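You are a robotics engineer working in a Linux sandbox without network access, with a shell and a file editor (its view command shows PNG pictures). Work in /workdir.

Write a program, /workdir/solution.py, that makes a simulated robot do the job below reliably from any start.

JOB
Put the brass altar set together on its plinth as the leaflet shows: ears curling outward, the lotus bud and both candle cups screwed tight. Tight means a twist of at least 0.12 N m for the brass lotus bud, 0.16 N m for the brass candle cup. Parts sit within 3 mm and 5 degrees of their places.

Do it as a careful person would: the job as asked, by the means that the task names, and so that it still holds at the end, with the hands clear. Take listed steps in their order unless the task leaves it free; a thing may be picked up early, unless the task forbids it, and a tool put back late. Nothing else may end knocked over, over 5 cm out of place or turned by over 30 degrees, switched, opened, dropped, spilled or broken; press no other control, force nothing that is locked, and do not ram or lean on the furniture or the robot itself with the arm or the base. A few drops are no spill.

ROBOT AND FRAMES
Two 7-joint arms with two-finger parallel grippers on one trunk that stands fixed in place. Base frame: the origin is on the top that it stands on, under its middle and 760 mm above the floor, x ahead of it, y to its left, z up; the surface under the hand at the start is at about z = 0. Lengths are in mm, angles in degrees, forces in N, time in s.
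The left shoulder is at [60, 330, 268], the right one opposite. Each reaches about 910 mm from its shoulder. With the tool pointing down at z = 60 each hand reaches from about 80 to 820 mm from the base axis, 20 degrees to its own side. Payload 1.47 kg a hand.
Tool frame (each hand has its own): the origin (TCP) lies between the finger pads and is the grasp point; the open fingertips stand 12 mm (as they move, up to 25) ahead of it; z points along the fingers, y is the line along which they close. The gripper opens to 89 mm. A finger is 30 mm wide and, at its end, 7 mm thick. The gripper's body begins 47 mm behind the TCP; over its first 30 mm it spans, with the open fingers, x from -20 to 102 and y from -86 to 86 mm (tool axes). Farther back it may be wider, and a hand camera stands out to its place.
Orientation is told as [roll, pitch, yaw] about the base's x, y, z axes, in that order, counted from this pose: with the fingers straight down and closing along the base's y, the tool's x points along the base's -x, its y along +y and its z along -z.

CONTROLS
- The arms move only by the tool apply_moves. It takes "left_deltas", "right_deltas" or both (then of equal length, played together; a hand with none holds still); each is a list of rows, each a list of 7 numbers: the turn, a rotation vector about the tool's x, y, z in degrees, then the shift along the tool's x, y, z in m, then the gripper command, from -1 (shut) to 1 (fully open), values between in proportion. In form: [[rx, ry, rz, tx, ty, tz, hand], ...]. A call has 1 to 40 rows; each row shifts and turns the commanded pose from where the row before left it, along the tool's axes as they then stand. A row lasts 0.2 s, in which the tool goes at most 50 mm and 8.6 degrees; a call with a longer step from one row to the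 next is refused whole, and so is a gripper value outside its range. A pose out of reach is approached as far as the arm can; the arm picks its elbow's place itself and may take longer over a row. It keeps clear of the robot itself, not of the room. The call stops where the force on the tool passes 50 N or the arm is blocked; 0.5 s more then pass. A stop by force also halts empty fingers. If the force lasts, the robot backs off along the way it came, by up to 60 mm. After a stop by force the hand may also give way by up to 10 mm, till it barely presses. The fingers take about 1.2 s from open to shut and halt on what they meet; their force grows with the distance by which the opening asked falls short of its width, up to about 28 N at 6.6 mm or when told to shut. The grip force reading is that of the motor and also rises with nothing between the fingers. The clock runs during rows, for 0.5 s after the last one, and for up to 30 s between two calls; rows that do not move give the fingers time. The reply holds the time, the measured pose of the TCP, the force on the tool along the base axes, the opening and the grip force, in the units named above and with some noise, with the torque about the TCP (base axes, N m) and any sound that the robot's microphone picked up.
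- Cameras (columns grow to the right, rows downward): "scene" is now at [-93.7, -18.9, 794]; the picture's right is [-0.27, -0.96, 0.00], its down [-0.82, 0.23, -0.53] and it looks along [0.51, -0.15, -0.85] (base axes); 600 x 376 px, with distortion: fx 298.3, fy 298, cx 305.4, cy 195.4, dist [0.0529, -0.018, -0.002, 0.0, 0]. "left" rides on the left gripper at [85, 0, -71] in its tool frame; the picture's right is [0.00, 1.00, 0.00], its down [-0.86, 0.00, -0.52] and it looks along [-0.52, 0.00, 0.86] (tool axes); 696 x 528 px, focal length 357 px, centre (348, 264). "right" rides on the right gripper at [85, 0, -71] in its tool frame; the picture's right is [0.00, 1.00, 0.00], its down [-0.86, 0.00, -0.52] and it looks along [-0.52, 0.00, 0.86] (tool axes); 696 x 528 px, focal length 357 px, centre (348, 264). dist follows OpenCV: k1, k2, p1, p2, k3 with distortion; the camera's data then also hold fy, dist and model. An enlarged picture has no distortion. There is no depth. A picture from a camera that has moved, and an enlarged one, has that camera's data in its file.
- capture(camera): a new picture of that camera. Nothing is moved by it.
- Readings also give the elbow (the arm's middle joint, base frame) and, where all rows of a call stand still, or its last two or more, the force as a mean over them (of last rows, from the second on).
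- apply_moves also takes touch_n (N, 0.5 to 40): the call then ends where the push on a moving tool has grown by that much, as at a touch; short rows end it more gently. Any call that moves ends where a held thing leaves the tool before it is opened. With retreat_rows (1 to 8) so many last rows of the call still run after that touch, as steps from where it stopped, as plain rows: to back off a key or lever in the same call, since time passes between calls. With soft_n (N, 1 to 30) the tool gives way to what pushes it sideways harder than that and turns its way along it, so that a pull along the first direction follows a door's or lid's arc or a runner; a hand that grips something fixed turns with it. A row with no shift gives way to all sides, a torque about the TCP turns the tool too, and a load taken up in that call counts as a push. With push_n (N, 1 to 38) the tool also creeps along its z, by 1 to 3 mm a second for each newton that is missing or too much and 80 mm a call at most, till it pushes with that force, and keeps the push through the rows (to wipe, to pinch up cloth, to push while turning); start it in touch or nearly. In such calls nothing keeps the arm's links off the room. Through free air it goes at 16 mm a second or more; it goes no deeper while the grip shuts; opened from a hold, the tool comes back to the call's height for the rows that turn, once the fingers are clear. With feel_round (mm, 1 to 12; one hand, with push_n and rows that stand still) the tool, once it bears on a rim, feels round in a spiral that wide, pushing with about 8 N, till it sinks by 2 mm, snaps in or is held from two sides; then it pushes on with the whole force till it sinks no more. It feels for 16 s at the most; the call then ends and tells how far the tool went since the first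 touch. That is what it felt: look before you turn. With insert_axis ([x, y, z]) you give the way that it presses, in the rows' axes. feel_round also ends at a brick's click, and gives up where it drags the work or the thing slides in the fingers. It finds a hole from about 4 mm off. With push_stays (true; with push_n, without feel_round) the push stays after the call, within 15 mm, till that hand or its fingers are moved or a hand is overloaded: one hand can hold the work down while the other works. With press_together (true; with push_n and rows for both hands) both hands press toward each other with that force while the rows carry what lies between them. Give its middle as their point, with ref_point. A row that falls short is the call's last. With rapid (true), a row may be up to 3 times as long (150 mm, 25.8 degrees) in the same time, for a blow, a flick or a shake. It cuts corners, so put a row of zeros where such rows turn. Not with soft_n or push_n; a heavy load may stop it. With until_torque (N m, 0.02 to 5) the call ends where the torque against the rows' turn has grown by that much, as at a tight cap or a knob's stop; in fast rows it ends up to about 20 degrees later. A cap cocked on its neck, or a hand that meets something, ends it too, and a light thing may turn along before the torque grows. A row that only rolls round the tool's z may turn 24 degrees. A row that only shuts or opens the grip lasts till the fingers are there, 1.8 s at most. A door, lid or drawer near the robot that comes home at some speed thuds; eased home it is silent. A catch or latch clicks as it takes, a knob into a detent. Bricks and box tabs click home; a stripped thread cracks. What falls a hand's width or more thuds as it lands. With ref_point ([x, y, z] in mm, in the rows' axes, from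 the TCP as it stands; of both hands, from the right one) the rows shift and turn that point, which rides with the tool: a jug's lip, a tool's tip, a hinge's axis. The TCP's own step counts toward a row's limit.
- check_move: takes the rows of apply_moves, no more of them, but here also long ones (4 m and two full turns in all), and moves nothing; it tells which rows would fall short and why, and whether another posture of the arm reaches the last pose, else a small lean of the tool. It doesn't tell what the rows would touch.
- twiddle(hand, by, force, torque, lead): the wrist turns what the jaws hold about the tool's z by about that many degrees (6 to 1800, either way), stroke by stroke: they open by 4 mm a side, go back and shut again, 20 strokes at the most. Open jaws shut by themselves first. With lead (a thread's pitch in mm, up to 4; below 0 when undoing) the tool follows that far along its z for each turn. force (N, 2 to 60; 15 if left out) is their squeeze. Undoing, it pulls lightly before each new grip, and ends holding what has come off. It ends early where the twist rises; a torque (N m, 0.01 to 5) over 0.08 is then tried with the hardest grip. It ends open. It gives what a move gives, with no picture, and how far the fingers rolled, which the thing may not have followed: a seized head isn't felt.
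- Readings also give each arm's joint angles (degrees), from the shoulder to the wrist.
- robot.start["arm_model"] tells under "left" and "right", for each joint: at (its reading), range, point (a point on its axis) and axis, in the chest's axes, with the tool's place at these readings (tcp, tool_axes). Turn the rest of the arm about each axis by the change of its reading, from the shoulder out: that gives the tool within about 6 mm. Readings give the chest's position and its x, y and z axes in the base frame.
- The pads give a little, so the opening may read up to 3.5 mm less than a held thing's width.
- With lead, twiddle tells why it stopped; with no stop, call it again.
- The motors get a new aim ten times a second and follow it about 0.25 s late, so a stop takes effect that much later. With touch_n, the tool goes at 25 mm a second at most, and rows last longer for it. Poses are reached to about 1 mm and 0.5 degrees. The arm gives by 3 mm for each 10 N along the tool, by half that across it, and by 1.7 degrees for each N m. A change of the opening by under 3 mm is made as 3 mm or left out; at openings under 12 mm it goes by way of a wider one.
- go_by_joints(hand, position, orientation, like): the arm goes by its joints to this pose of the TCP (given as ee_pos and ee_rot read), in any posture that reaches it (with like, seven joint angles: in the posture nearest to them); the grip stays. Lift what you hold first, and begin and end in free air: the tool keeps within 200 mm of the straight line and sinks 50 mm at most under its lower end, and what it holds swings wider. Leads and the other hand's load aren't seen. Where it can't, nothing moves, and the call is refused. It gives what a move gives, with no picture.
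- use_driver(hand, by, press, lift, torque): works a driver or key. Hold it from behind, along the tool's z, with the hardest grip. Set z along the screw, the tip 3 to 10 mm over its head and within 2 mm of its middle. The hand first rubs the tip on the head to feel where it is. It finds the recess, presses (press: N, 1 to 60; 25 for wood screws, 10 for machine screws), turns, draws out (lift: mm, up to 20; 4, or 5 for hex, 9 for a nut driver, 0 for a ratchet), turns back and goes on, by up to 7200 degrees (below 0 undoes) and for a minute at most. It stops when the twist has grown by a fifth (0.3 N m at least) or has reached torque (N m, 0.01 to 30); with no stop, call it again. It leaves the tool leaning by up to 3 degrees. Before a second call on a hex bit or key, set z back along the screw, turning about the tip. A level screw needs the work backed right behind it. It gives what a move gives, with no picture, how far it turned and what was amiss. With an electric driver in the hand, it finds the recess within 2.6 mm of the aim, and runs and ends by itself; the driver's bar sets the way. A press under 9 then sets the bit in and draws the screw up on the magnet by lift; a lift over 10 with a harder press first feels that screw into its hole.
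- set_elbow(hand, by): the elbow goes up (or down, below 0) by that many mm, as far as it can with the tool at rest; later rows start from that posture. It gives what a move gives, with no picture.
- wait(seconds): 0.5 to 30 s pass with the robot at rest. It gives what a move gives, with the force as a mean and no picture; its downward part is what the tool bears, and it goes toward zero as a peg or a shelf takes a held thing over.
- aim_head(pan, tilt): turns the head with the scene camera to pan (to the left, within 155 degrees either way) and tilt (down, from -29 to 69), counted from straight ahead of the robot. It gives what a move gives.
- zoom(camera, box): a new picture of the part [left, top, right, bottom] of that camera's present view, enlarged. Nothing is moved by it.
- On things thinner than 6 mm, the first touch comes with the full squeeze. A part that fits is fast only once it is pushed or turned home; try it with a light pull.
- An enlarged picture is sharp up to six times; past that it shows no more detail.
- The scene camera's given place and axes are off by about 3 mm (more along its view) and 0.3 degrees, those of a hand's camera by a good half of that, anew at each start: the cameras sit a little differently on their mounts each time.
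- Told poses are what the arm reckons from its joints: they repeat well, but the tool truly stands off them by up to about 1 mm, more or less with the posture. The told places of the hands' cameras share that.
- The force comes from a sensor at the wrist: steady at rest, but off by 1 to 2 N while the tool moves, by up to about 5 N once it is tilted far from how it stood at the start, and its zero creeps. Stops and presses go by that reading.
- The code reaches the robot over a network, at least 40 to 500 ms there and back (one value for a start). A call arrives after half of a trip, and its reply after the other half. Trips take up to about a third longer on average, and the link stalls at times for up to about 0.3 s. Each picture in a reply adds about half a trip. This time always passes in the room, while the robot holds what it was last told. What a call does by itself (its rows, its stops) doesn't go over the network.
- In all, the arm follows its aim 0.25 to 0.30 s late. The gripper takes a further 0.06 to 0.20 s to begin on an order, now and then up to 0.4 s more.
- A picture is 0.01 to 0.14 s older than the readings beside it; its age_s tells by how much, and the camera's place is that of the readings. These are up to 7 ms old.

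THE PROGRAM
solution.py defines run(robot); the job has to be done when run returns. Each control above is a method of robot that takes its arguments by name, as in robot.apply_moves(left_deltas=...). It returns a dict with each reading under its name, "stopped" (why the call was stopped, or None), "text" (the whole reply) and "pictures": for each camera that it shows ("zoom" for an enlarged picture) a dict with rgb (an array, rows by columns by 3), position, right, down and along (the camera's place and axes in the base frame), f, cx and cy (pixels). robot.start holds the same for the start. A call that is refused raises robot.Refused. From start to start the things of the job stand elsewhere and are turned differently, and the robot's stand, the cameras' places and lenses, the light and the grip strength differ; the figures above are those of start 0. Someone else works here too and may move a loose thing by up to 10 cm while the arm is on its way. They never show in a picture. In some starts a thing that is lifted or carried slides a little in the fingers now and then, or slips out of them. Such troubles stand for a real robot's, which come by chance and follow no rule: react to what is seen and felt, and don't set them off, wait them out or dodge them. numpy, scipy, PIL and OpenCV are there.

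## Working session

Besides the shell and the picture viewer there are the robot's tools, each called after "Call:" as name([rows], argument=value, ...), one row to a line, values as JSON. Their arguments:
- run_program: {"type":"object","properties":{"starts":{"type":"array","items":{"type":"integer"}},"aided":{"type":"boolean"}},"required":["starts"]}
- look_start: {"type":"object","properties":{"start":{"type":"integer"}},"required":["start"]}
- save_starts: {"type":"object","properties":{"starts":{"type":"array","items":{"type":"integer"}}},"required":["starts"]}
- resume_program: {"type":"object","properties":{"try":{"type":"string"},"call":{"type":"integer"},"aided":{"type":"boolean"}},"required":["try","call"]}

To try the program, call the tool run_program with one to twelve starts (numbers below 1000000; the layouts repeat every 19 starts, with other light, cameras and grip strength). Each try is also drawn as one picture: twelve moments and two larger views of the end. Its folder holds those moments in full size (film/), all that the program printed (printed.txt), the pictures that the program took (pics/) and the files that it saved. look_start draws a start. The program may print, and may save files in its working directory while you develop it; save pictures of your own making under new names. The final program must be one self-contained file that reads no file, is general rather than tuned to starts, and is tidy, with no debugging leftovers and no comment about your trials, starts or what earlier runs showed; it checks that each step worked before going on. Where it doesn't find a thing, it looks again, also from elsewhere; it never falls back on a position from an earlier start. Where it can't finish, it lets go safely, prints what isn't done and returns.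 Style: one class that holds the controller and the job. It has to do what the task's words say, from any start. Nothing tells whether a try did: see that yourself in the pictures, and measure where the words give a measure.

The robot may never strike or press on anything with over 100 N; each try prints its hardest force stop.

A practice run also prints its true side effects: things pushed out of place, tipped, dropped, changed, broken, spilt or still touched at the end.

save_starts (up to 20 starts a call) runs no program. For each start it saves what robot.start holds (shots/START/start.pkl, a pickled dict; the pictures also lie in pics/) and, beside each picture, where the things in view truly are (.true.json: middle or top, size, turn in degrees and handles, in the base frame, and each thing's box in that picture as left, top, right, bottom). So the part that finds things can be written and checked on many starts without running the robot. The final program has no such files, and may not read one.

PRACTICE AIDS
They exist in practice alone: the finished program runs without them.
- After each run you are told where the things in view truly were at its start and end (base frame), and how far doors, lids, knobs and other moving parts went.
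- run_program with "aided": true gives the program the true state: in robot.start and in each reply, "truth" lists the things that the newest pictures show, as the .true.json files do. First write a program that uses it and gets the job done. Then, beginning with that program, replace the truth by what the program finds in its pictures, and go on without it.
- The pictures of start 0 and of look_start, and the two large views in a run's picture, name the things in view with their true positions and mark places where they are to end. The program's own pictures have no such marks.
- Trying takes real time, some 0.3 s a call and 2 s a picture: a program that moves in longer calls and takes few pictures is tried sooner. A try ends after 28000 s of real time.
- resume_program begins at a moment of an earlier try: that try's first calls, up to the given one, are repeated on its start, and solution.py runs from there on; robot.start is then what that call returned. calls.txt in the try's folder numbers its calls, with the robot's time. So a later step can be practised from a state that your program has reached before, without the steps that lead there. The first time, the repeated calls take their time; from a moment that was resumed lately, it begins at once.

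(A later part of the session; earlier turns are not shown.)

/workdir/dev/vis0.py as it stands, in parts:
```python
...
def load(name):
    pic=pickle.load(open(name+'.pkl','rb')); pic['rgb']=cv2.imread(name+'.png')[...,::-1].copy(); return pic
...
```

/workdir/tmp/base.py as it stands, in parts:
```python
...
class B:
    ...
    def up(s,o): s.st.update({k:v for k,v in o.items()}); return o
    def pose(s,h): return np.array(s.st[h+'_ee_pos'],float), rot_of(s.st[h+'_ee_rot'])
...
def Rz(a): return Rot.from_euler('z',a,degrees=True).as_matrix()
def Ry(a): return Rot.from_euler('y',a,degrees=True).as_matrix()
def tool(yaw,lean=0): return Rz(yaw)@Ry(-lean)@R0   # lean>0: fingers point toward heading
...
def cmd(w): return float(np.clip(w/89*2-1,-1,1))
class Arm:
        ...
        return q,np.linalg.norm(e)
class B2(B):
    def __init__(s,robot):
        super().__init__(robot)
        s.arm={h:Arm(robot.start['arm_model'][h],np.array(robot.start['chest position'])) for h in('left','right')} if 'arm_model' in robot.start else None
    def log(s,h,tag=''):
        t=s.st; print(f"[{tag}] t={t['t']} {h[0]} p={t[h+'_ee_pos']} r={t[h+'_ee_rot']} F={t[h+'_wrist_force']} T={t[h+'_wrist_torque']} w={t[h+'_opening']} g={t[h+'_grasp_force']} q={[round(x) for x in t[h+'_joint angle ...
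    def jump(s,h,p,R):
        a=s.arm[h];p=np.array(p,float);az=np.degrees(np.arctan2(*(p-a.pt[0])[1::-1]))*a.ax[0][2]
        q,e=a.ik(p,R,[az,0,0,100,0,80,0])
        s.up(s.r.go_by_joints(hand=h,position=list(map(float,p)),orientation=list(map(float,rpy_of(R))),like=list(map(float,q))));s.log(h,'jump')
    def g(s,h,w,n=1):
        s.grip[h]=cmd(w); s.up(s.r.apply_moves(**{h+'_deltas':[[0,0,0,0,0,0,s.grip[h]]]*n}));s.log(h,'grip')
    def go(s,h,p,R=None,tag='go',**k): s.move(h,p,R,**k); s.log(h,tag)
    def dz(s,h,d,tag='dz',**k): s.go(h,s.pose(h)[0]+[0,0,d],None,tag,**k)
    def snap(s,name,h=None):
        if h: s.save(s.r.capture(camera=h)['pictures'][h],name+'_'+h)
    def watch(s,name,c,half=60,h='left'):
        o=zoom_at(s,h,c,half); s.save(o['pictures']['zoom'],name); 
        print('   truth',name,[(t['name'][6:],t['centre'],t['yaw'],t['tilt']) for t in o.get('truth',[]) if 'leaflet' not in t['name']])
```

View /workdir/tmp/a.png

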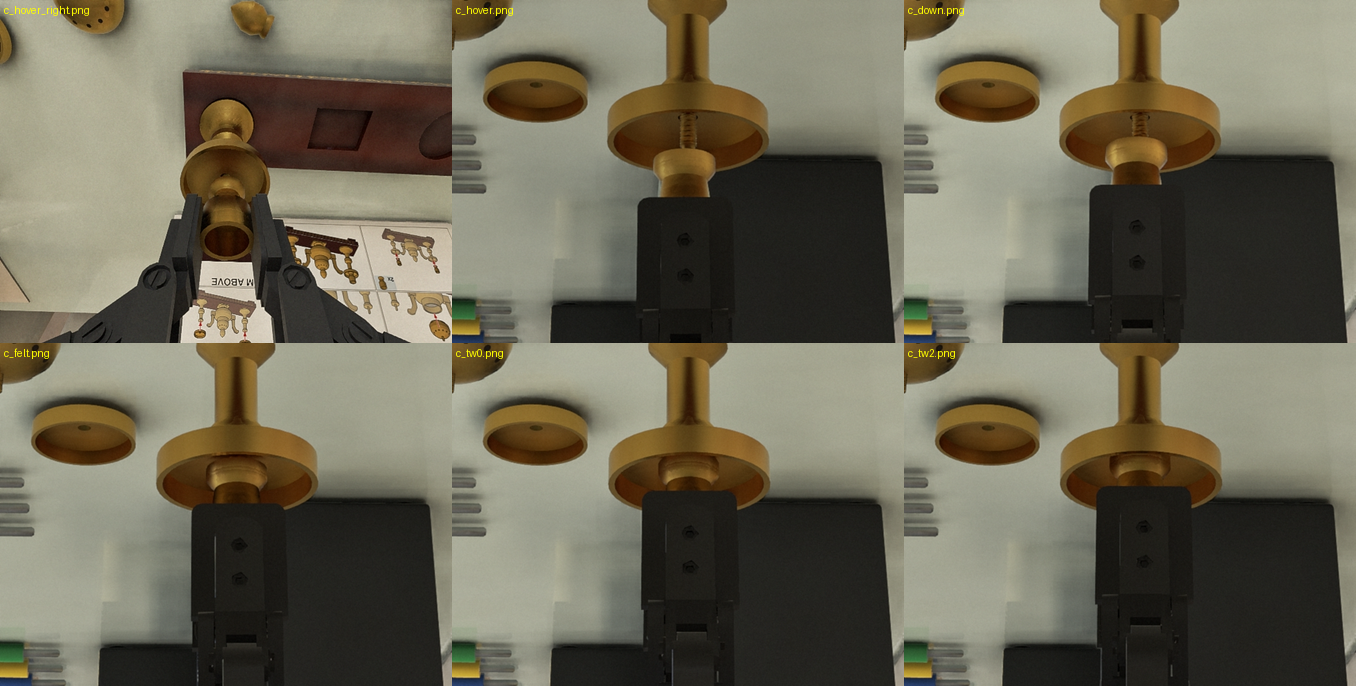

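```bash
cd /workdir; head -2 runs/006_start0/calls.txt; tail -4 runs/006_start0/calls.txt; sed -i "s/if 'leaflet' not in t\['name'\]\])/if np.linalg.norm(np.array(t['centre'][:2])-c[:2])<30])/" tmp/base.py; cat tmp/base.py > solution.py; cat >> solution.py <<'E'
def run(robot):
    b=B2(robot); h='right'; b.grip[h]=cmd(39)
    S=np.array([489,-190.,0])
    b.g(h,0); b.watch('a',S+[0,0,155],35)
    for push in (0,8,15,22,30):
        k=dict(push_n=push,push_stays=True) if push else {}
        b.up(robot.apply_moves(right_deltas=[[0,0,0,0,0,0,-1]]*8,**k)); b.log(h,f'push{push}')
        for i in range(3):
            b.up(robot.apply_moves(right_deltas=[[0,0,1.5,0,0,0,-1]]*8,until_torque=0.3,**k)); b.log(h,f'turn{push}'); b.watch(f'p{push}_{i}',S+[0,0,155],35)
E
```

```text
1 2.1 s apply_moves
2 4.8 s go_by_joints
84 263.5 s twiddle
85 263.8 s zoom
86 315.3 s twiddle
87 315.6 s zoom
```

Call:
resume_program(try="runs/006_start0", call=86, aided=true)

```text
start 0: the program ran to its end; ended at 357 s after 37 calls; force stops 0; side effects: al cup1 is still touched; picture: runs/007_start0/film.png
truly, at the start (base frame, mm): rosewood plinth middle [400.0, -109.0, 16.0], turned -43.0 degrees; brass censer middle [223.0, -115.0, 47.0], turned 137.0 degrees; brass ear middle [202.0, 104.0, 44.0], turned -60.0 degrees; brass ear middle [235.0, 48.0, 44.0], turned -60.0 degrees; censer lid middle [511.0, -354.0, 23.0], turned 173.0 degrees; brass drip pan middle [323.0, -274.0, 8.0], turned 128.0 degrees; brass candlestick middle [395.0, -435.0, 62.0], turned 143.0 degrees; brass drip pan middle [621.0, -409.0, 8.0], turned -21.0 degrees; brass lotus bud middle [411.0, -250.0, 13.0], turned 116.0 degrees; brass candle cup middle [302.0, -445.0, 13.0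], turned -12.0 degrees; brass candle cup middle [535.0, -472.0, 13.0], turned 45.0 degrees; altar set leaflet middle [552.0, 87.0, 133.0], turned -42.0 degrees; blue plug middle [624.0, -513.0, 7.0], turned -43.0 degrees; slotted block middle [217.0, 79.0, 11.0], turned -60.0 degrees; yellow plug middle [653.0, -540.0, 7.0], turned -43.0 degrees
truly, at the end (base frame, mm): rosewood plinth middle [400.0, -109.0, 16.0], turned -43.0 degrees; brass ear middle [202.0, 104.0, 44.0], turned -60.0 degrees; brass ear middle [235.0, 48.0, 44.0], turned -60.0 degrees; censer lid middle [511.0, -354.0, 23.0], turned 173.0 degrees; brass drip pan middle [489.0, -191.0, 138.0], turned 64.0 degrees; brass candlestick middle [489.0, -190.0, 87.0], turned 84.0 degrees; brass drip pan middle [621.0, -409.0, 8.0], turned -21.0 degrees; brass lotus bud middle [411.0, -250.0, 13.0], turned 116.0 degrees; brass candle cup middle [489.0, -191.0, 155.0], turned -24.0 degrees; slotted block middle [217.0, 79.0, 11.0], turned -60.0 degrees; altar set leaflet middle [552.0, 87.0, 133.0], turned -42.0 degrees; blue plug middle [624.0, -513.0, 7.0], turned -43.0 degrees; left party speaker middle [835.0, -411.0, 87.0], turned -43.0 degrees; yellow plug middle [653.0, -540.0, 7.0], turned -43.0 degrees
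91.0, 138.0], 64.0, 0), ('candlestick', [489.0, -190.0, 87.0], 84.0, 0), ('candle cup', [489.0, -191.0, 155.0], -24.0, 0)]
[push30] t=352.7 r p=[489.2, -191.4, 181.3] r=[0.9, -0.3, -22.2] F=[0.7, 0.6, 0.9] T=[-0.09, 0.09, 0.0] w=25.9 g=27.9 q=[-87, -75, 73, 120, 70, 97, 172] stop=stopped in row 2 (left hand): the arm was blocked (arm near the other arm); the commanded pose is now the measured one ['hardest press of base, trunk or arm so far: 36 N', 'stops so far: 9', 'stopped in row 2 (left hand): the arm was blocked (arm near the other arm); the commanded pose is now the measured one']
[turn30] t=353.6 r p=[489.2, -191.4, 181.3] r=[0.9, -0.3, -22.2] F=[0.5, 0.5, 0.7] T=[-0.08, 0.07, -0.01] w=25.9 g=27.6 q=[-87, -75, 73, 120, 69, 97, 172] stop=stopped in row 1 (left hand): the arm was blocked (arm near the other arm); the commanded pose is now the measured one ['hardest press of base, trunk or arm so far: 36 N', 'stops so far: 10', 'stopped in row 1 (left hand): the arm was blocked (arm near the other arm); the commanded pose is now the measured one']
   truth p30_0 [('drip pan', [489.0, -191.0, 138.0], 64.0, 0), ('candlestick', [489.0, -190.0, 87.0], 84.0, 0), ('candle cup', [489.0, -191.0, 155.0], -24.0, 0)]
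[turn30] t=354.9 r p=[489.2, -191.4, 181.3] r=[0.9, -0.3, -22.2] F=[0.5, 0.5, 0.7] T=[-0.09, 0.09, 0.0] w=25.9 g=27.9 q=[-87, -75, 73, 120, 69, 97, 172] stop=stopped in row 1 (left hand): the arm was blocked (arm near the other arm); the commanded pose is now the measured one ['hardest press of base, trunk or arm so far: 36 N', 'stops so far: 11', 'stopped in row 1 (left hand): the arm was blocked (arm near the other arm); the commanded pose is now the measured one']
   truth p30_1 [('drip pan', [489.0, -191.0, 138.0], 64.0, 0), ('candlestick', [489.0, -190.0, 87.0], 84.0, 0), ('candle cup', [489.0, -191.0, 155.0], -24.0, 0)]
[turn30] t=356.2 r p=[489.2, -191.4, 181.3] r=[0.9, -0.3, -22.2] F=[0.5, 0.4, 0.6] T=[-0.08, 0.08, -0.01] w=25.9 g=28.1 q=[-87, -75, 73, 120, 69, 97, 172] stop=stopped in row 1 (left hand): the arm was blocked (arm near the other arm); the commanded pose is now the measured one ['hardest press of base, trunk or arm so far: 36 N', 'stops so far: 12', 'stopped in row 1 (left hand): the arm was blocked (arm near the other arm); the commanded pose is now the measured one']
   truth p30_2 [('drip pan', [489.0, -191.0, 138.0], 64.0, 0), ('candlestick', [489.0, -190.0, 87.0], 84.0, 0), ('candle cup', [489.0, -191.0, 155.0], -24.0, 0)]
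```

```bash
cd /workdir; R=$(ls -d runs/* | tail -1); cut -c1-250 $R/printed.txt | head -30
```

```text
[grip] t=316.7 r p=[489.7, -190.8, 181.4] r=[0.1, -0.1, 49.1] F=[-0.4, 0.7, 0.5] T=[-0.04, 0.03, 0.01] w=25.9 g=27.5 q=[8, 0, 10, 125, 0, 55, 149] stop=None []
   truth a [('drip pan', [490.0, -190.0, 138.0], 131.0, 0), ('candlestick', [489.0, -190.0, 87.0], 151.0, 0), ('candle cup', [489.0, -190.0, 155.0], 46.0, 0)]
[push0] t=319.6 r p=[489.7, -190.9, 181.4] r=[0.1, -0.1, 49.1] F=[-0.4, 0.7, 0.6] T=[-0.03, 0.04, 0.0] w=25.9 g=28.5 q=[8, 0, 10, 125, 0, 55, 149] stop=None []
[turn0] t=322.0 r p=[489.7, -191.4, 181.3] r=[-0.1, -0.2, 37.2] F=[1.7, 0.7, 0.3] T=[-0.14, -0.11, 0.04] w=25.9 g=27.8 q=[8, 0, 10, 126, 0, 55, 161] stop=None []
   truth p0_0 [('drip pan', [490.0, -191.0, 138.0], 119.0, 0), ('candlestick', [489.0, -190.0, 87.0], 139.0, 0), ('candle cup', [489.0, -191.0, 155.0], 34.0, 0)]
[turn0] t=324.9 r p=[489.4, -191.5, 181.3] r=[-0.1, -0.4, 25.2] F=[0.7, -0.5, 0.5] T=[-0.15, 0.01, 0.04] w=25.9 g=27.5 q=[8, -1, 10, 126, 0, 54, 173] stop=None []
   truth p0_1 [('drip pan', [489.0, -191.0, 138.0], 107.0, 0), ('candlestick', [489.0, -191.0, 87.0], 127.0, 0), ('candle cup', [489.0, -191.0, 155.0], 23.0, 0)]
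[turn0] t=329.6 r p=[489.7, -191.2, 181.3] r=[0.4, -0.3, 13.1] F=[1.0, 0.3, 0.2] T=[0.02, 0.05, 0.04] w=25.9 g=27.8 q=[-79, -46, 82, 122, 49, 74, 148] stop=None []
   truth p0_2 [('drip pan', [489.0, -191.0, 138.0], 95.0, 0), ('candlestick', [489.0, -191.0, 87.0], 115.0, 0), ('candle cup', [489.0, -191.0, 155.0], 11.0, 0)]
[push8] t=332.4 r p=[489.9, -191.2, 181.3] r=[0.4, -0.3, 13.0] F=[-1.0, 0.0, 8.3] T=[0.01, 0.13, 0.0] w=25.9 g=28.1 q=[-79, -46, 82, 122, 49, 74, 148] stop=None []
[turn8] t=335.3 r p=[490.3, -190.8, 181.3] r=[0.4, -0.6, 1.2] F=[0.7, 1.6, 7.5] T=[-0.07, 0.09, 0.12] w=25.9 g=27.5 q=[-80, -49, 82, 122, 51, 75, 159] stop=None []
   truth p8_0 [('drip pan', [490.0, -191.0, 138.0], 84.0, 0), ('candlestick', [490.0, -190.0, 87.0], 104.0, 0), ('candle cup', [490.0, -190.0, 155.0], -1.0, 0)]
[turn8] t=338.1 r p=[490.2, -190.7, 181.3] r=[0.4, -0.4, -11.0] F=[0.5, 1.2, 8.0] T=[-0.07, 0.13, 0.11] w=25.9 g=27.7 q=[-80, -51, 81, 122, 53, 77, 170] stop=None []
   truth p8_1 [('drip pan', [490.0, -190.0, 137.0], 75.0, 0), ('candlestick', [490.0, -190.0, 87.0], 95.0, 0), ('candle cup', [489.0, -190.0, 155.0], -13.0, 0)]
[turn8] t=341.0 r p=[490.2, -190.8, 181.3] r=[0.5, -0.2, -21.9] F=[0.0, 0.0, 7.4] T=[-0.03, 0.11, 0.07] w=25.9 g=27.8 q=[-84, -65, 77, 120, 63, 88, 175] stop=None []
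   truth p8_2 [('drip pan', [490.0, -191.0, 137.0], 64.0, 0), ('candlestick', [489.0, -190.0, 87.0], 84.0, 0), ('candle cup', [489.0, -190.0, 155.0], -24.0, 0)]
[push15] t=342.8 r p=[489.0, -191.5, 181.4] r=[1.1, -0.4, -22.2] F=[1.0, 0.9, 0.5] T=[-0.05, 0.05, -0.01] w=25.9 g=27.7 q=[-87, -76, 72, 120, 70, 97, 172] stop=stopped in row 1 (right hand): the arm was blocked (forearm on the other arm); the command
[turn15] t=343.7 r p=[489.2, -191.6, 181.4] r=[1.1, -0.3, -22.2] F=[1.0, 0.8, 0.6] T=[-0.06, 0.06, -0.01] w=25.9 g=27.4 q=[-87, -75, 72, 120, 70, 97, 172] stop=stopped in row 1 (left hand): the arm was blocked (arm near the other arm); the commanded 
   truth p15_0 [('drip pan', [489.0, -191.0, 138.0], 64.0, 1), ('candlestick', [489.0, -190.0, 87.0], 84.0, 1), ('candle cup', [489.0, -191.0, 155.0], -24.0, 1)]
[turn15] t=345.0 r p=[489.2, -191.5, 181.4] r=[1.1, -0.3, -22.2] F=[1.0, 0.8, 0.5] T=[-0.04, 0.06, -0.01] w=25.9 g=27.7 q=[-87, -75, 72, 120, 70, 97, 172] stop=stopped in row 1 (left hand): the arm was blocked (arm near the other arm); the commanded 
   truth p15_1 [('drip pan', [489.0, -191.0, 138.0], 64.0, 1), ('candlestick', [489.0, -190.0, 87.0], 84.0, 1), ('candle cup', [489.0, -191.0, 155.0], -24.0, 1)]
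[turn15] t=346.3 r p=[489.1, -191.5, 181.4] r=[1.1, -0.3, -22.2] F=[0.9, 0.8, 0.5] T=[-0.04, 0.07, 0.0] w=25.9 g=27.7 q=[-87, -75, 72, 120, 70, 97, 172] stop=stopped in row 1 (left hand): the arm was blocked (arm near the other arm); the commanded po
   truth p15_2 [('drip pan', [489.0, -191.0, 138.0], 64.0, 1), ('candlestick', [489.0, -190.0, 87.0], 84.0, 1), ('candle cup', [489.0, -191.0, 155.0], -24.0, 1)]
[push22] t=347.7 r p=[489.2, -191.5, 181.4] r=[1.0, -0.3, -22.2] F=[0.7, 0.7, 0.6] T=[-0.07, 0.06, 0.0] w=25.9 g=28.5 q=[-87, -75, 73, 120, 70, 97, 172] stop=stopped in row 2 (left hand): the arm was blocked (arm near the other arm); the commanded po
[turn22] t=348.7 r p=[489.2, -191.4, 181.3] r=[1.0, -0.3, -22.3] F=[0.6, 0.7, 0.8] T=[-0.06, 0.06, -0.01] w=25.9 g=27.9 q=[-87, -75, 73, 120, 70, 97, 172] stop=stopped in row 2 (left hand): the arm was blocked (arm near the other arm); the commanded 
   truth p22_0 [('drip pan', [489.0, -191.0, 138.0], 64.0, 0), ('candlestick', [489.0, -190.0, 87.0], 84.0, 0), ('candle cup', [489.0, -191.0, 155.0], -24.0, 0)]
[turn22] t=350.0 r p=[489.2, -191.4, 181.3] r=[1.0, -0.3, -22.2] F=[0.7, 0.7, 0.6] T=[-0.08, 0.09, 0.0] w=25.9 g=28.1 q=[-87, -75, 73, 120, 70, 97, 172] stop=stopped in row 1 (left hand): the arm was blocked (arm near the other arm); the commanded po
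   truth p22_1 [('drip pan', [489.0, -191.0, 138.0], 64.0, 0), ('candlestick', [489.0, -190.0, 87.0], 84.0, 0), ('candle cup', [489.0, -191.0, 155.0], -24.0, 0)]
[turn22] t=351.3 r p=[489.2, -191.4, 181.3] r=[1.0, -0.3, -22.3] F=[0.6, 0.6, 0.6] T=[-0.07, 0.07, 0.0] w=25.9 g=27.6 q=[-87, -75, 73, 120, 70, 97, 172] stop=stopped in row 1 (left hand): the arm was blocked (arm near the other arm); the commanded po
   truth p22_2 [('drip pan', [489.0, -191.0, 138.0], 64.0, 0), ('candlestick', [489.0, -190.0, 87.0], 84.0, 0), ('candle cup', [489.0, -191.0, 155.0], -24.0, 0)]
```

```bash
cd /workdir; python3 - <<'E'
import pickle
d=pickle.load(open('shots/0/start.pkl','rb'))
s=open('tmp/base.py').read()
s=s.replace("class B2(B):","MODEL="+repr(d['arm_model'])+"\nclass B2(B):")
s=s.replace("Arm(robot.start['arm_model'][h],np.array(robot.start['chest position'])) for h in('left','right')} if 'arm_model' in robot.start else None","Arm(MODEL[h],np.array([0,0,268.])) for h in('left','right')}")
open('tmp/base.py','w').write(s)
E
cat tmp/base.py > solution.py; cat >> solution.py <<'E'
def tighten(b,h,S,pushes):
    for push in pushes:
        k=dict(push_n=push,push_stays=True) if push else {}
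        b.up(b.r.apply_moves(right_deltas=[[0,0,0,0,0,0,-1]]*8,**k)); b.log(h,f'push{push}')
        for i in range(2):
            b.up(b.r.apply_moves(right_deltas=[[0,0,1,0,0,0,-1]]*8,until_torque=0.35,**k)); b.log(h,f'turn{push}')
        b.watch(f'p{push}_{i}',S+[0,0,155],35,'right')
def run(robot):
    print(list(robot.start.keys()))
    b=B2(robot); h='right'; b.grip[h]=cmd(39)
    b.jump('left',[100,620,400],tool(-90))
    S=np.array([489,-190.,0])
    b.up(robot.apply_moves(right_deltas=[[0,0,-20,0,0,0,b.grip[h]]]*8)); b.log(h,'unwind')
    b.g(h,0); b.watch('a',S+[0,0,155],35,'right')
    tighten(b,h,S,(15,22,30))
    b.dz(h,.1); b.g(h,45); b.dz(h,100)
    print(robot.check_move(right_deltas=[[0,0,0,0,0,.1,1],[0,0,300,0,0,0,1]]))
    print(robot.check_move(right_deltas=[[0,0,0,0,0,-.1,1],[0,0,0,0.8,0,0,1]]))
    pc=np.array([399.7,-109.4,0]); Y=137.05
    C=np.array([222.6,-115.3,0])
    b.go(h,C+[0,0,260],tool(136.5),grip=1); b.go(h,C+[0,0,101],tool(136.5),step=20); b.g(h,0); b.snap('n_grip',h)
    b.dz(h,60,step=15); b.up(robot.wait(seconds=1)); b.log(h,'weigh'); b.snap('n_lift',h)
    b.go(h,pc+[0,0,160],tool(Y),step=25); b.go(h,pc+[0,0,140],tool(Y),step=10); b.snap('n_hover',h)
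    b.dz(h,-20,'touch',step=2,touch_n=5); b.watch('n_down',pc+[0,0,90],80,h)
    if b.pose(h)[0][2]>129: b.up(robot.apply_moves(right_deltas=[[0,0,0,0,0,0,-1]]*3,push_n=10,feel_round=3)); b.log(h,'feel')
    b.g(h,80); b.dz(h,120); b.watch('n_done',pc+[0,0,90],80,h)
    C=np.array([510.9,-354.7,0])
    b.go(h,C+[0,0,250],tool(Y)); b.go(h,C+[0,0,30],tool(Y),step=20); b.g(h,0); b.snap('l_grip',h)
    b.dz(h,220,step=25); b.up(robot.wait(seconds=1)); b.log(h,'weigh')
    b.go(h,pc+[0,0,250],tool(Y),step=25); b.go(h,pc+[0,0,30+118+8],tool(Y),step=15); b.snap('l_hover',h)
    b.dz(h,-20,'touch',step=2,touch_n=4); b.watch('l_down',pc+[0,0,130],60,h)
    if b.pose(h)[0][2]>144: b.up(robot.apply_moves(right_deltas=[[0,0,0,0,0,0,-1]]*3,push_n=10,feel_round=3)); b.log(h,'feel')
    b.g(h,80); b.dz(h,120); b.watch('l_done',pc+[0,0,130],60,h)
    # bud, axis heading -64
    ax=Rz(-64)@Ry(90)[:,2]; o=np.array([410.7,-251.2,12.6])-ax*20; c=o+ax*19
    R1=tool(116,25); P=c-R1[:,2]*20
    b.go(h,P-R1[:,2]*30+[0,0,200],R1,grip=cmd(45)); b.go(h,P-R1[:,2]*30,R1,step=25); b.snap('b_pre',h); b.go(h,P,R1,step=5,touch_n=5); b.g(h,0); b.snap('b_grip',h)
    p,R=b.pose(h); ot=R.T@(o-p); R2=tool(-30,25-90)
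    b.dz(h,120,step=20); b.snap('b_lift',h)
E
```

```text
(no output)
```

Call:
resume_program(try="runs/006_start0", call=86, aided=true)

```text
start 0: the program ran to its end; ended at 416 s after 58 calls; force stops 0; side effects: al bud is still touched; picture: runs/008_start0/film.png
truly, at the start (base frame, mm): rosewood plinth middle [400.0, -109.0, 16.0], turned -43.0 degrees; brass censer middle [223.0, -115.0, 47.0], turned 137.0 degrees; brass ear middle [202.0, 104.0, 44.0], turned -60.0 degrees; brass ear middle [235.0, 48.0, 44.0], turned -60.0 degrees; censer lid middle [511.0, -354.0, 23.0], turned 173.0 degrees; brass drip pan middle [323.0, -274.0, 8.0], turned 128.0 degrees; brass candlestick middle [395.0, -435.0, 62.0], turned 143.0 degrees; brass drip pan middle [621.0, -409.0, 8.0], turned -21.0 degrees; brass lotus bud middle [411.0, -250.0, 13.0], turned 116.0 degrees; brass candle cup middle [302.0, -445.0, 13.0], turned -12.0 degrees; brass candle cup middle [535.0, -472.0, 13.0], turned 45.0 degrees; altar set leaflet middle [552.0, 87.0, 133.0], turned -42.0 degrees; blue plug middle [624.0, -513.0, 7.0], turned -43.0 degrees; slotted block middle [217.0, 79.0, 11.0], turned -60.0 degrees; yellow plug middle [653.0, -540.0, 7.0], turned -43.0 degrees
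truly, at the end (base frame, mm): rosewood plinth middle [400.0, -109.0, 16.0], turned -43.0 degrees; brass censer middle [401.0, -109.0, 72.0], turned 137.0 degrees; brass ear middle [202.0, 104.0, 44.0], turned -60.0 degrees; brass ear middle [235.0, 48.0, 44.0], turned -60.0 degrees; censer lid middle [401.0, -110.0, 134.0], turned 173.0 degrees; brass candlestick middle [199.0, -425.0, 62.0], turned 145.0 degrees; brass drip pan middle [489.0, -189.0, 137.0], turned 121.0 degrees; brass candlestick middle [489.0, -189.0, 87.0], turned 141.0 degrees; brass drip pan middle [621.0, -409.0, 8.0], turned -21.0 degrees; brass lotus bud middle [410.0, -251.0, 133.0], turned -163.0 degrees; brass candle cup middle [299.0, -444.0, 13.0], turned -12.0 degrees; brass candle cup middle [489.0, -189.0, 155.0], turned 25.0 degrees; blue plug middle [624.0, -513.0, 7.0], turned -43.0 degrees; altar set leaflet middle [552.0, 87.0, 133.0], turned -42.0 degrees; yellow plug middle [653.0, -540.0, 7.0], turned -43.0 degrees; slotted block middle [217.0, 79.0, 11.0], turned -60.0 degrees
, -0.1, 137.0] F=[0.2, 0.1, -1.1] T=[-0.02, 0.05, 0.0] w=57.2 g=27.0 q=[-9, -4, 6, 118, 0, 66, 40] stop=None []
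[weigh] t=391.4 r p=[509.8, -354.8, 249.5] r=[0.1, -0.1, 137.0] F=[0.3, 0.1, -1.1] T=[-0.02, 0.06, 0.0] w=57.2 g=27.0 q=[-9, -4, 6, 118, 0, 66, 40] stop=None []
[go] t=394.6 r p=[400.4, -109.0, 250.0] r=[0.1, -0.1, 137.0] F=[0.3, -0.1, -1.2] T=[0.0, 0.05, -0.01] w=57.2 g=27.2 q=[6, -14, 25, 127, 7, 66, 70] stop=None []
[go] t=396.8 r p=[400.0, -109.4, 155.6] r=[-0.3, 0.1, 137.0] F=[0.3, 0.1, -1.0] T=[-0.02, 0.05, -0.01] w=57.2 g=27.2 q=[6, -8, 27, 137, 5, 49, 72] stop=None []
[touch] t=399.9 r p=[400.0, -109.3, 140.9] r=[-0.2, 0.1, 137.0] F=[-0.1, 0.3, 1.1] T=[-0.03, 0.13, 0.01] w=57.2 g=26.9 q=[6, -6, 27, 138, 4, 47, 73] stop=stopped in row 10 (right hand): the force on the tool changed by as much as was asked; the commanded pose now lies on the row's line, as far along as the tool got ["stopped in row 10 (right hand): the force on the tool changed by as much as was asked; the commanded pose now lies on the row's line, as far along as the tool got"]
   truth l_down [('od plinth', [400.0, -109.0, 16.0], -43.0, 0), ('censer', [401.0, -109.0, 72.0], 137.0, 0), (' lid', [401.0, -110.0, 134.0], 173.0, 0)]
[grip] t=401.8 r p=[400.0, -109.3, 140.9] r=[-0.2, 0.1, 137.0] F=[0.3, 0.0, 0.6] T=[-0.02, 0.06, -0.01] w=80.5 g=0.1 q=[6, -6, 27, 138, 4, 47, 73] stop=None []
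[dz] t=403.2 r p=[399.4, -109.9, 261.0] r=[-0.3, 0.1, 137.0] F=[0.5, -0.5, 0.2] T=[0.06, 0.09, 0.0] w=80.5 g=0.0 q=[6, -15, 25, 126, 7, 68, 70] stop=None []
   truth l_done [('od plinth', [400.0, -109.0, 16.0], -43.0, 0), ('censer', [401.0, -109.0, 72.0], 137.0, 0), (' lid', [401.0, -110.0, 134.0], 173.0, 0)]
[go] t=405.5 r p=[420.4, -268.7, 258.6] r=[0.1, -24.7, 116.2] F=[0.3, 0.3, 0.2] T=[-0.05, 0.05, 0.02] w=45.5 g=0.0 q=[-6, -12, 2, 126, 22, 81, 54] stop=None []
[go] t=408.2 r p=[419.2, -269.9, 58.0] r=[0.3, -24.9, 115.6] F=[0.2, 0.1, 0.0] T=[-0.03, 0.05, 0.01] w=45.5 g=0.1 q=[-4, 7, 3, 140, 29, 49, 41] stop=None []
[go] t=411.0 r p=[413.2, -256.9, 30.8] r=[0.0, -25.3, 116.2] F=[0.4, 0.3, 0.1] T=[-0.05, 0.07, 0.04] w=45.2 g=0.0 q=[-3, 11, 5, 142, 33, 44, 38] stop=None []
[grip] t=412.6 r p=[414.1, -257.4, 31.0] r=[0.0, -25.3, 116.1] F=[-0.1, 0.2, 0.4] T=[-0.04, 0.04, 0.01] w=24.8 g=28.3 q=[-3, 11, 4, 141, 32, 44, 38] stop=None []
[dz] t=415.1 r p=[413.1, -257.5, 151.5] r=[-0.3, -25.2, 116.2] F=[0.2, 0.2, -0.7] T=[-0.03, 0.03, 0.0] w=24.8 g=28.1 q=[-4, -6, 3, 138, 26, 63, 48] stop=None []
```

```bash
cd /workdir; R=$(ls -d runs/* | tail -1); cut -c1-600 $R/printed.txt | head -42
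```

```text
['stopped', 'text', 't', 'left_ee_pos', 'left_ee_rot', 'left_wrist_force', 'left_mean force', 'left_wrist_torque', 'left_opening', 'left_grasp_force', 'left_joint angles', 'left_elbow', 'right_ee_pos', 'right_ee_rot', 'right_wrist_force', 'right_mean force', 'right_wrist_torque', 'right_opening', 'right_grasp_force', 'right_joint angles', 'right_elbow', 'chest position', 'chest axes', 'head pan, tilt', 'fingers rolled', 'strokes', 'truth', 'pictures', 'arm_model']
[jump] t=319.6 l p=[99.4, 620.1, 399.8] r=[0.1, -0.2, -89.9] F=[0.0, -0.6, 0.4] T=[0.09, 0.0, 0.0] w=88.7 g=0.1 q=[-79, -33, -2, 119, -1, 95, 9] stop=None []
[unwind] t=322.0 r p=[489.5, -191.4, 181.5] r=[-0.4, 0.4, -150.7] F=[0.4, 0.3, 0.7] T=[-0.06, 0.07, -0.01] w=38.9 g=0.0 q=[9, -1, 9, 126, 1, 55, -12] stop=None []
[grip] t=323.5 r p=[489.3, -191.2, 181.5] r=[-0.3, 0.4, -150.9] F=[0.2, 0.8, 0.4] T=[-0.07, 0.05, 0.0] w=26.5 g=27.4 q=[9, -1, 9, 126, 1, 54, -12] stop=None []
   truth a [('drip pan', [489.0, -190.0, 138.0], 131.0, 0), ('candlestick', [489.0, -190.0, 87.0], 151.0, 0), ('candle cup', [489.0, -190.0, 155.0], 46.0, 0)]
[push15] t=326.3 r p=[491.6, -190.2, 181.4] r=[-0.3, 0.8, -150.9] F=[-3.3, -0.6, 15.2] T=[0.02, 0.2, 0.01] w=26.5 g=28.1 q=[9, 0, 9, 126, 1, 54, -12] stop=None []
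[turn15] t=329.9 r p=[491.3, -189.9, 181.0] r=[-0.3, 0.8, -158.7] F=[-2.9, 0.1, 14.6] T=[0.05, 0.12, 0.2] w=26.5 g=27.7 q=[9, 0, 9, 126, 0, 54, -4] stop=None []
[turn15] t=332.4 r p=[491.5, -190.0, 180.9] r=[-0.2, 0.9, -166.4] F=[-3.5, -0.5, 14.8] T=[-0.08, 0.11, 0.25] w=26.5 g=28.0 q=[9, -1, 9, 126, 0, 54, 4] stop=None []
   truth p15_1 [('drip pan', [491.0, -189.0, 138.0], 124.0, 1), ('candlestick', [490.0, -189.0, 87.0], 145.0, 1), ('candle cup', [491.0, -189.0, 155.0], 33.0, 1)]
[push22] t=335.2 r p=[492.6, -189.7, 180.9] r=[-0.2, 1.1, -166.8] F=[-4.6, -0.8, 21.3] T=[-0.1, 0.19, 0.08] w=26.5 g=27.5 q=[9, 0, 9, 126, 0, 54, 4] stop=None []
[turn22] t=338.0 r p=[493.1, -189.9, 179.5] r=[-0.3, 0.9, -174.4] F=[-4.2, -1.0, 21.3] T=[-0.18, 0.14, 0.17] w=25.9 g=27.7 q=[9, 0, 9, 126, 0, 53, 12] stop=None []
[turn22] t=340.4 r p=[492.9, -190.0, 176.9] r=[-0.4, 1.0, 177.5] F=[-4.0, -1.1, 20.8] T=[-0.14, 0.15, 0.11] w=25.9 g=27.6 q=[9, 0, 9, 126, 0, 53, 20] stop=None []
   truth p22_1 [('drip pan', [491.0, -189.0, 138.0], 123.0, 1), ('candlestick', [490.0, -189.0, 87.0], 143.0, 1), ('candle cup', [491.0, -189.0, 155.0], 31.0, 1)]
[push30] t=343.2 r p=[494.7, -189.9, 169.7] r=[-0.4, 1.1, 176.7] F=[-4.8, -2.4, 28.1] T=[-0.1, 0.21, -0.04] w=25.6 g=27.7 q=[9, 1, 9, 126, 0, 52, 21] stop=None []
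[turn30] t=347.1 r p=[494.6, -190.1, 168.6] r=[-0.6, 1.5, 170.7] F=[-1.2, -0.2, 1.8] T=[-0.05, 0.08, 0.0] w=25.6 g=27.8 q=[9, 0, 9, 127, 0, 51, 27] stop=stopped in row 8 (right hand): the torque grew by the amount asked; the commanded pose is now the measured one ['stopped in row 8 (right hand): the torque grew by the amount asked; the commanded pose is now the measured one']
[turn30] t=350.4 r p=[501.0, -189.9, 169.4] r=[-0.3, 2.7, 165.1] F=[-1.1, -0.4, 1.7] T=[-0.11, 0.2, 0.02] w=25.6 g=27.7 q=[9, 1, 9, 127, -2, 50, 34] stop=stopped in row 7 (right hand): the torque grew by the amount asked; the commanded pose is now the measured one ['stopped in row 7 (right hand): the torque grew by the amount asked; the commanded pose is now the measured one']
   truth p30_1 [('drip pan', [497.0, -188.0, 139.0], 121.0, 4), ('candlestick', [493.0, -188.0, 88.0], 142.0, 4), ('candle cup', [497.0, -188.0, 156.0], 26.0, 4)]
[dz] t=351.8 r p=[500.9, -189.9, 169.4] r=[-0.3, 2.8, 165.1] F=[-1.0, -0.7, 1.0] T=[-0.09, 0.18, 0.02] w=25.6 g=27.8 q=[9, 1, 9, 127, -2, 50, 34] stop=None []
[grip] t=353.4 r p=[501.2, -189.8, 169.5] r=[-0.4, 2.8, 165.1] F=[0.6, 0.1, 1.4] T=[0.02, 0.06, -0.01] w=44.8 g=0.2 q=[9, 1, 9, 127, -2, 50, 34] stop=None []
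[dz] t=354.8 r p=[500.4, -190.4, 269.4] r=[-0.5, 2.9, 165.1] F=[0.1, 0.0, 0.5] T=[0.0, 0.01, 0.0] w=44.5 g=0.0 q=[9, -5, 9, 116, 0, 66, 33] stop=None []
{'stopped': None, 'text': 'right hand would fall short: row 2 (row 2: joint 7 at its end (1 is at the shoulder); short by 0.0 mm and 107.0 degrees; another posture of the arm reaches the last pose)', 'right hand would fall short': 'row 2 (row 2: joint 7 at its end (1 is at the shoulder); short by 0.0 mm and 107.0 degrees; another posture of the arm reaches the last pose)', 'truth': [{'name': 'rosewood plinth', 'centre': [400.0, -109.0, 16.0], 'size': [330.0, 100.0, 32.0], 'yaw': -43.0, 'tilt': 0, 'foot_top_z': [0.0, 32.0]}, {'name': 'brass censer', 'centre': [223.0, -115.0, 47.0], 'size': [129
{'stopped': None, 'text': 'right hand would fall short: row 2 (row 2: the arm is stretched; short by 602.0 mm and 0.0 degrees; no clear posture reaches the last pose from here)', 'right hand would fall short': 'row 2 (row 2: the arm is stretched; short by 602.0 mm and 0.0 degrees; no clear posture reaches the last pose from here)', 'truth': [{'name': 'rosewood plinth', 'centre': [400.0, -109.0, 16.0], 'size': [330.0, 100.0, 32.0], 'yaw': -43.0, 'tilt': 0, 'foot_top_z': [0.0, 32.0]}, {'name': 'brass censer', 'centre': [223.0, -115.0, 47.0], 'size': [129.0, 92.0, 93.0], 'yaw': 137.0, 'tilt': 0, 
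[go] t=358.5 r p=[223.2, -115.0, 260.3] r=[-0.1, -0.1, 136.5] F=[0.2, 0.0, 0.5] T=[0.0, 0.04, 0.0] w=88.4 g=0.1 q=[20, -47, 25, 146, 18, 79, 77] stop=None []
[go] t=360.9 r p=[222.8, -115.8, 100.9] r=[0.0, -0.1, 136.5] F=[-0.1, -0.1, 0.6] T=[0.01, 0.0, -0.01] w=88.4 g=0.0 q=[21, -34, 36, 165, 27, 46, 76] stop=None []
[grip] t=363.1 r p=[222.8, -115.8, 101.1] r=[-0.1, -0.1, 136.5] F=[-0.1, -0.2, 0.7] T=[-0.01, -0.04, -0.02] w=58.0 g=27.8 q=[21, -34, 36, 165, 27, 46, 76] stop=None []
[dz] t=366.0 r p=[223.0, -116.0, 160.8] r=[-0.1, -0.1, 136.5] F=[0.3, -0.2, -4.9] T=[0.03, 0.06, 0.0] w=58.0 g=27.1 q=[21, -43, 31, 160, 24, 60, 76] stop=None []
[weigh] t=367.7 r p=[223.0, -116.0, 160.8] r=[-0.1, -0.1, 136.5] F=[0.5, -0.2, -4.9] T=[0.02, 0.07, 0.0] w=58.0 g=27.2 q=[21, -43, 31, 160, 24, 60, 76] stop=None []
[go] t=370.7 r p=[399.5, -108.6, 160.2] r=[0.1, -0.1, 137.0] F=[0.1, -0.2, -4.9] T=[0.02, 0.03, 0.0] w=58.0 g=27.9 q=[3, -8, 30, 137, 5, 51, 72] stop=None []
[go] t=372.1 r p=[399.3, -109.7, 139.9] r=[0.2, -0.1, 137.0] F=[0.1, -0.1, -5.0] T=[0.01, 0.02, 0.01] w=58.0 g=27.3 q=[3, -6, 30, 138, 4, 47, 73] stop=None []
[touch] t=375.2 r p=[399.4, -109.3, 126.5] r=[0.1, -0.1, 137.0] F=[0.7, -0.4, -4.9] T=[0.05, 0.0, 0.01] w=58.0 g=27.8 q=[3, -4, 30, 139, 3, 45, 74] stop=stopped in row 9 (right hand): the force on the tool changed by as much as was asked; the commanded pose now lies on the row's line, as far along as the tool got ["stopped in row 9 (right hand): the force on the tool changed by as much as was asked; the commanded pose now lies on the row's line, as far along as the tool got"]
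   truth n_down [('od plinth', [400.0, -109.0, 16.0], -43.0, 0), ('censer', [399.0, -108.0, 72.0], 137.0, 0)]
[grip] t=377.3 r p=[399.4, -109.2, 126.6] r=[-0.1, 0.4, 137.0] F=[0.4, -0.3, 0.6] T=[0.04, 0.07, -0.01] w=79.6 g=0.0 q=[3, -4, 30, 139, 3, 44, 74] stop=None []
[dz] t=378.8 r p=[400.2, -109.4, 246.6] r=[-0.2, 0.4, 137.0] F=[0.4, 0.2, 0.6] T=[-0.03, 0.06, -0.01] w=79.6 g=0.0 q=[3, -15, 27, 128, 7, 66, 70] stop=None []
   truth n_done [('od plinth', [400.0, -109.0, 16.0], -43.0, 0), ('censer', [400.0, -108.0, 72.0], 137.0, 0)]
[go] t=381.3 r p=[512.0, -355.4, 249.2] r=[0.1, -0.2, 137.3] F=[0.3, 0.0, 0.5] T=[-0.01, 0.05, 0.0] w=79.6 g=0.1 q=[-10, -4, 7, 118, 1, 66, 39] stop=None []
[go] t=384.4 r p=[510.6, -353.9, 29.7] r=[0.2, 0.0, 137.3] F=[0.3, 0.1, 0.5] T=[-0.02, 0.05, -0.01] w=79.6 g=0.1 q=[-9, 17, 6, 133, -4, 31, 42] stop=None []
[grip] t=386.6 r p=[510.4, -353.6, 29.8] r=[0.2, 0.0, 137.0] F=[0.1, -0.3, 0.8] T=[0.0, 0.07, -0.01] w=57.2 g=26.9 q=[-9, 17, 6, 133, -4, 31, 43] stop=None []
[dz] t=389.6 r p=[509.6, -354.9, 249.7] r=[0.1, -0.1, 137.0] F=[0.2, 0.1, -1.1] T=[-0.02, 0.05, 0.0] w=57.2 g=27.0 q=[-9, -4, 6, 118, 0, 66, 40] stop=None []
[weigh] t=391.4 r p=[509.8, -354.8, 249.5] r=[0.1, -0.1, 137.0] F=[0.3, 0.1, -1.1] T=[-0.02, 0.06, 0.0] w=57.2 g=27.0 q=[-9, -4, 6, 118, 0, 66, 40] stop=None []
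[go] t=394.6 r p=[400.4, -109.0, 250.0] r=[0.1, -0.1, 137.0] F=[0.3, -0.1, -1.2] T=[0.0, 0.05, -0.01] w=57.2 g=27.2 q=[6, -14, 25, 127, 7, 66, 70] stop=None []
[go] t=396.8 r p=[400.0, -109.4, 155.6] r=[-0.3, 0.1, 137.0] F=[0.3, 0.1, -1.0] T=[-0.02, 0.05, -0.01] w=57.2 g=27.2 q=[6, -8, 27, 137, 5, 49, 72] stop=None []
[touch] t=399.9 r p=[400.0, -109.3, 140.9] r=[-0.2, 0.1, 137.0] F=[-0.1, 0.3, 1.1] T=[-0.03, 0.13, 0.01] w=57.2 g=26.9 q=[6, -6, 27, 138, 4, 47, 73] stop=stopped in row 10 (right hand): the force on the tool changed by as much as was asked; the commanded pose now lies on the row's line, as far along as the tool got ["stopped in row 10 (right hand): the force on the tool changed by as much as was asked; the commanded pose now lies on the row's line, as far along as the tool got"]
```

```bash
cd /workdir; tail -2 runs/008_start0/calls.txt; cat tmp/base.py > solution.py; cat >> solution.py <<'E'
def run(robot):
    b=B2(robot); h='right'; b.grip[h]=-1
    ax=Rz(-64)@Ry(90)[:,2]; o=np.array([410,-251.2,133])-ax*19.5
    p,R=b.pose(h); ot=R.T@(o-p); R2=tool(70,25-90)
    T=np.array([480,-380,0.])
    b.go(h,T+[0,0,200],R)
    b.jump(h,T+[0,0,200],tool(150,-65)); R2=tool(150,-65)
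    T=np.array([560,-350,0.])
    b.go(h,T+[0,0,80]-R2@ot,R2); b.go(h,T+[0,0,8]-R2@ot,R2,step=15); b.dz(h,-14,'touch',step=1.5,touch_n=2); b.snap('c_stood',h)
    b.g(h,50); b.go(h,b.pose(h)[0]-R2[:,2]*30+[0,0,40],R2,step=15); b.snap('c_free',h); b.dz(h,100); Y=137
    b.go(h,T+[0,0,130],tool(Y)); o=robot.capture(camera=h); t=[t for t in o['truth'] if 'bud' in t['name']][0]; print(t); T=np.array(t['centre'])*[1,1,0]
    b.go(h,T+[0,0,35],tool(Y),step=15); b.g(h,0); b.snap('b_grip',h); b.dz(h,200)
    S=np.array([400.3,-109.7,0])
    b.go(h,S+[0,0,235],tool(Y)); b.go(h,S+[0,0,35+156+4],tool(Y),step=10); b.snap('b_hover',h)
    b.dz(h,-20,'touch',step=1,touch_n=2); b.watch('b_down',S+[0,0,155],35,h)
    b.up(robot.apply_moves(right_deltas=[[0,0,0,0,0,0,-1]]*3,push_n=5,feel_round=2)); b.log(h,'feel'); b.watch('b_felt',S+[0,0,155],35,h)
    def unwind():
        b.g(h,36); n=(b.st['right_joint angles'][6]+150)/15
        b.up(robot.apply_moves(right_deltas=[[0,0,-n,0,0,0,b.grip[h]]]*15)); b.g(h,0)
    for i in range(6):
        unwind()
        b.up(robot.apply_moves(right_deltas=[[0,0,10,0,0,0,-1]]*30,push_n=4,until_torque=0.1)); b.log(h,'run'); b.watch(f'b_run{i}',S+[0,0,155],35,h)
    unwind()
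    for push in (8,12,15,18):
        k=dict(push_n=push,push_stays=True)
        b.up(b.r.apply_moves(right_deltas=[[0,0,0,0,0,0,-1]]*8,**k)); b.log(h,f'push{push}')
        for i in range(3):
            b.up(b.r.apply_moves(right_deltas=[[0,0,1,0,0,0,-1]]*6,until_torque=0.35,**k)); b.log(h,f'turn{push}')
        b.watch(f'p{push}_{i}',S+[0,0,155],35,'right')
E
```

```text
143 415.1 s apply_moves
144 415.3 s capture
```

Call:
resume_program(try="runs/008_start0", call=143, aided=true)

```text
start 0: the program crashed; ended at 417 s after 2 calls; force stops 0; side effects: al bud is still touched; picture: runs/009_start0/film.png
truly, at the start (base frame, mm): rosewood plinth middle [400.0, -109.0, 16.0], turned -43.0 degrees; brass censer middle [223.0, -115.0, 47.0], turned 137.0 degrees; brass ear middle [202.0, 104.0, 44.0], turned -60.0 degrees; brass ear middle [235.0, 48.0, 44.0], turned -60.0 degrees; censer lid middle [511.0, -354.0, 23.0], turned 173.0 degrees; brass drip pan middle [323.0, -274.0, 8.0], turned 128.0 degrees; brass candlestick middle [395.0, -435.0, 62.0], turned 143.0 degrees; brass drip pan middle [621.0, -409.0, 8.0], turned -21.0 degrees; brass lotus bud middle [411.0, -250.0, 13.0], turned 116.0 degrees; brass candle cup middle [302.0, -445.0, 13.0], turned -12.0 degrees; brass candle cup middle [535.0, -472.0, 13.0], turned 45.0 degrees; altar set leaflet middle [552.0, 87.0, 133.0], turned -42.0 degrees; blue plug middle [624.0, -513.0, 7.0], turned -43.0 degrees; slotted block middle [217.0, 79.0, 11.0], turned -60.0 degrees; yellow plug middle [653.0, -540.0, 7.0], turned -43.0 degrees
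truly, at the end (base frame, mm): rosewood plinth middle [400.0, -109.0, 16.0], turned -43.0 degrees; brass censer middle [401.0, -109.0, 72.0], turned 137.0 degrees; brass ear middle [202.0, 104.0, 44.0], turned -60.0 degrees; brass ear middle [235.0, 48.0, 44.0], turned -60.0 degrees; censer lid middle [401.0, -110.0, 134.0], turned 173.0 degrees; brass candlestick middle [199.0, -425.0, 62.0], turned 145.0 degrees; brass drip pan middle [489.0, -189.0, 137.0], turned 121.0 degrees; brass candlestick middle [489.0, -189.0, 87.0], turned 141.0 degrees; brass drip pan middle [621.0, -409.0, 8.0], turned -21.0 degrees; brass lotus bud middle [478.0, -373.0, 181.0], turned -163.0 degrees; brass candle cup middle [299.0, -444.0, 13.0], turned -12.0 degrees; brass candle cup middle [489.0, -189.0, 155.0], turned 25.0 degrees; blue plug middle [624.0, -513.0, 7.0], turned -43.0 degrees; yellow plug middle [653.0, -540.0, 7.0], turned -43.0 degrees; green plug middle [683.0, -568.0, 7.0], turned -43.0 degrees; left party speaker middle [835.0, -411.0, 87.0], turned -43.0 degrees
[go] t=416.7 r p=[480.7, -380.2, 199.3] r=[-0.2, -25.2, 116.1] F=[0.3, 0.0, -1.0] T=[-0.01, 0.04, 0.01] w=24.8 g=28.0 q=[-12, 6, -5, 115, 19, 78, 40] stop=None []
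Traceback (most recent call last):
  File "solution.py", line 104, in run
    b.jump(h,T+[0,0,200],tool(150,-65)); R2=tool(150,-65)
    ~~~~~~^^^^^^^^^^^^^^^^^^^^^^^^^^^^^
  File "solution.py", line 88, in jump
    s.up(s.r.go_by_joints(hand=h,position=list(map(float,p)),orientation=list(map(float,rpy_of(R))),like=list(map(float,q))));s.log(h,'jump')
         ~~~~~~~~~~~~~~~~^^^^^^^^^^^^^^^^^^^^^^^^^^^^^^^^^^^^^^^^^^^^^^^^^^^^^^^^^^^^^^^^^^^^^^^^^^^^^^^^^^^^^^^^^^^^^^^^^^^
Refused: it found no way there; nothing moved
```

```bash
cd /workdir; R=$(ls -d runs/* | tail -1); sed -e "s/('od plinth[^)]*), //" -e 's/stop=None \[\]//' $R/printed.txt | grep -v '^\[grip' | cut -c1-200 | head -42
```

```text
[go] t=416.7 r p=[480.7, -380.2, 199.3] r=[-0.2, -25.2, 116.1] F=[0.3, 0.0, -1.0] T=[-0.01, 0.04, 0.01] w=24.8 g=28.0 q=[-12, 6, -5, 115, 19, 78, 40] 
Traceback (most recent call last):
  File "solution.py", line 104, in run
    b.jump(h,T+[0,0,200],tool(150,-65)); R2=tool(150,-65)
    ~~~~~~^^^^^^^^^^^^^^^^^^^^^^^^^^^^^
  File "solution.py", line 88, in jump
    s.up(s.r.go_by_joints(hand=h,position=list(map(float,p)),orientation=list(map(float,rpy_of(R))),like=list(map(float,q))));s.log(h,'jump')
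         ~~~~~~~~~~~~~~~~^^^^^^^^^^^^^^^^^^^^^^^^^^^^^^^^^^^^^^^^^^^^^^^^^^^^^^^^^^^^^^^^^^^^^^^^^^^^^^^^^^^^^^^^^^^^^^^^^^^
Refused: it found no way there; nothing moved
```

```bash
cd /workdir; python3 - <<'E'
s=open('solution.py').read()
s=s.replace("T=np.array([480,-380,0.])","T=np.array([600,-340,0.])").replace("b.jump(h,T+[0,0,200],tool(150,-65)); R2=tool(150,-65)","b.go(h,T+[0,0,200],tool(170,0)); R2=tool(185,-65); b.go(h,T+[0,0,200],R2)").replace("T=np.array([560,-350,0.])","T=np.array([610,-310,0.])")
open('solution.py','w').write(s)
E
```

```text
(no output)
```

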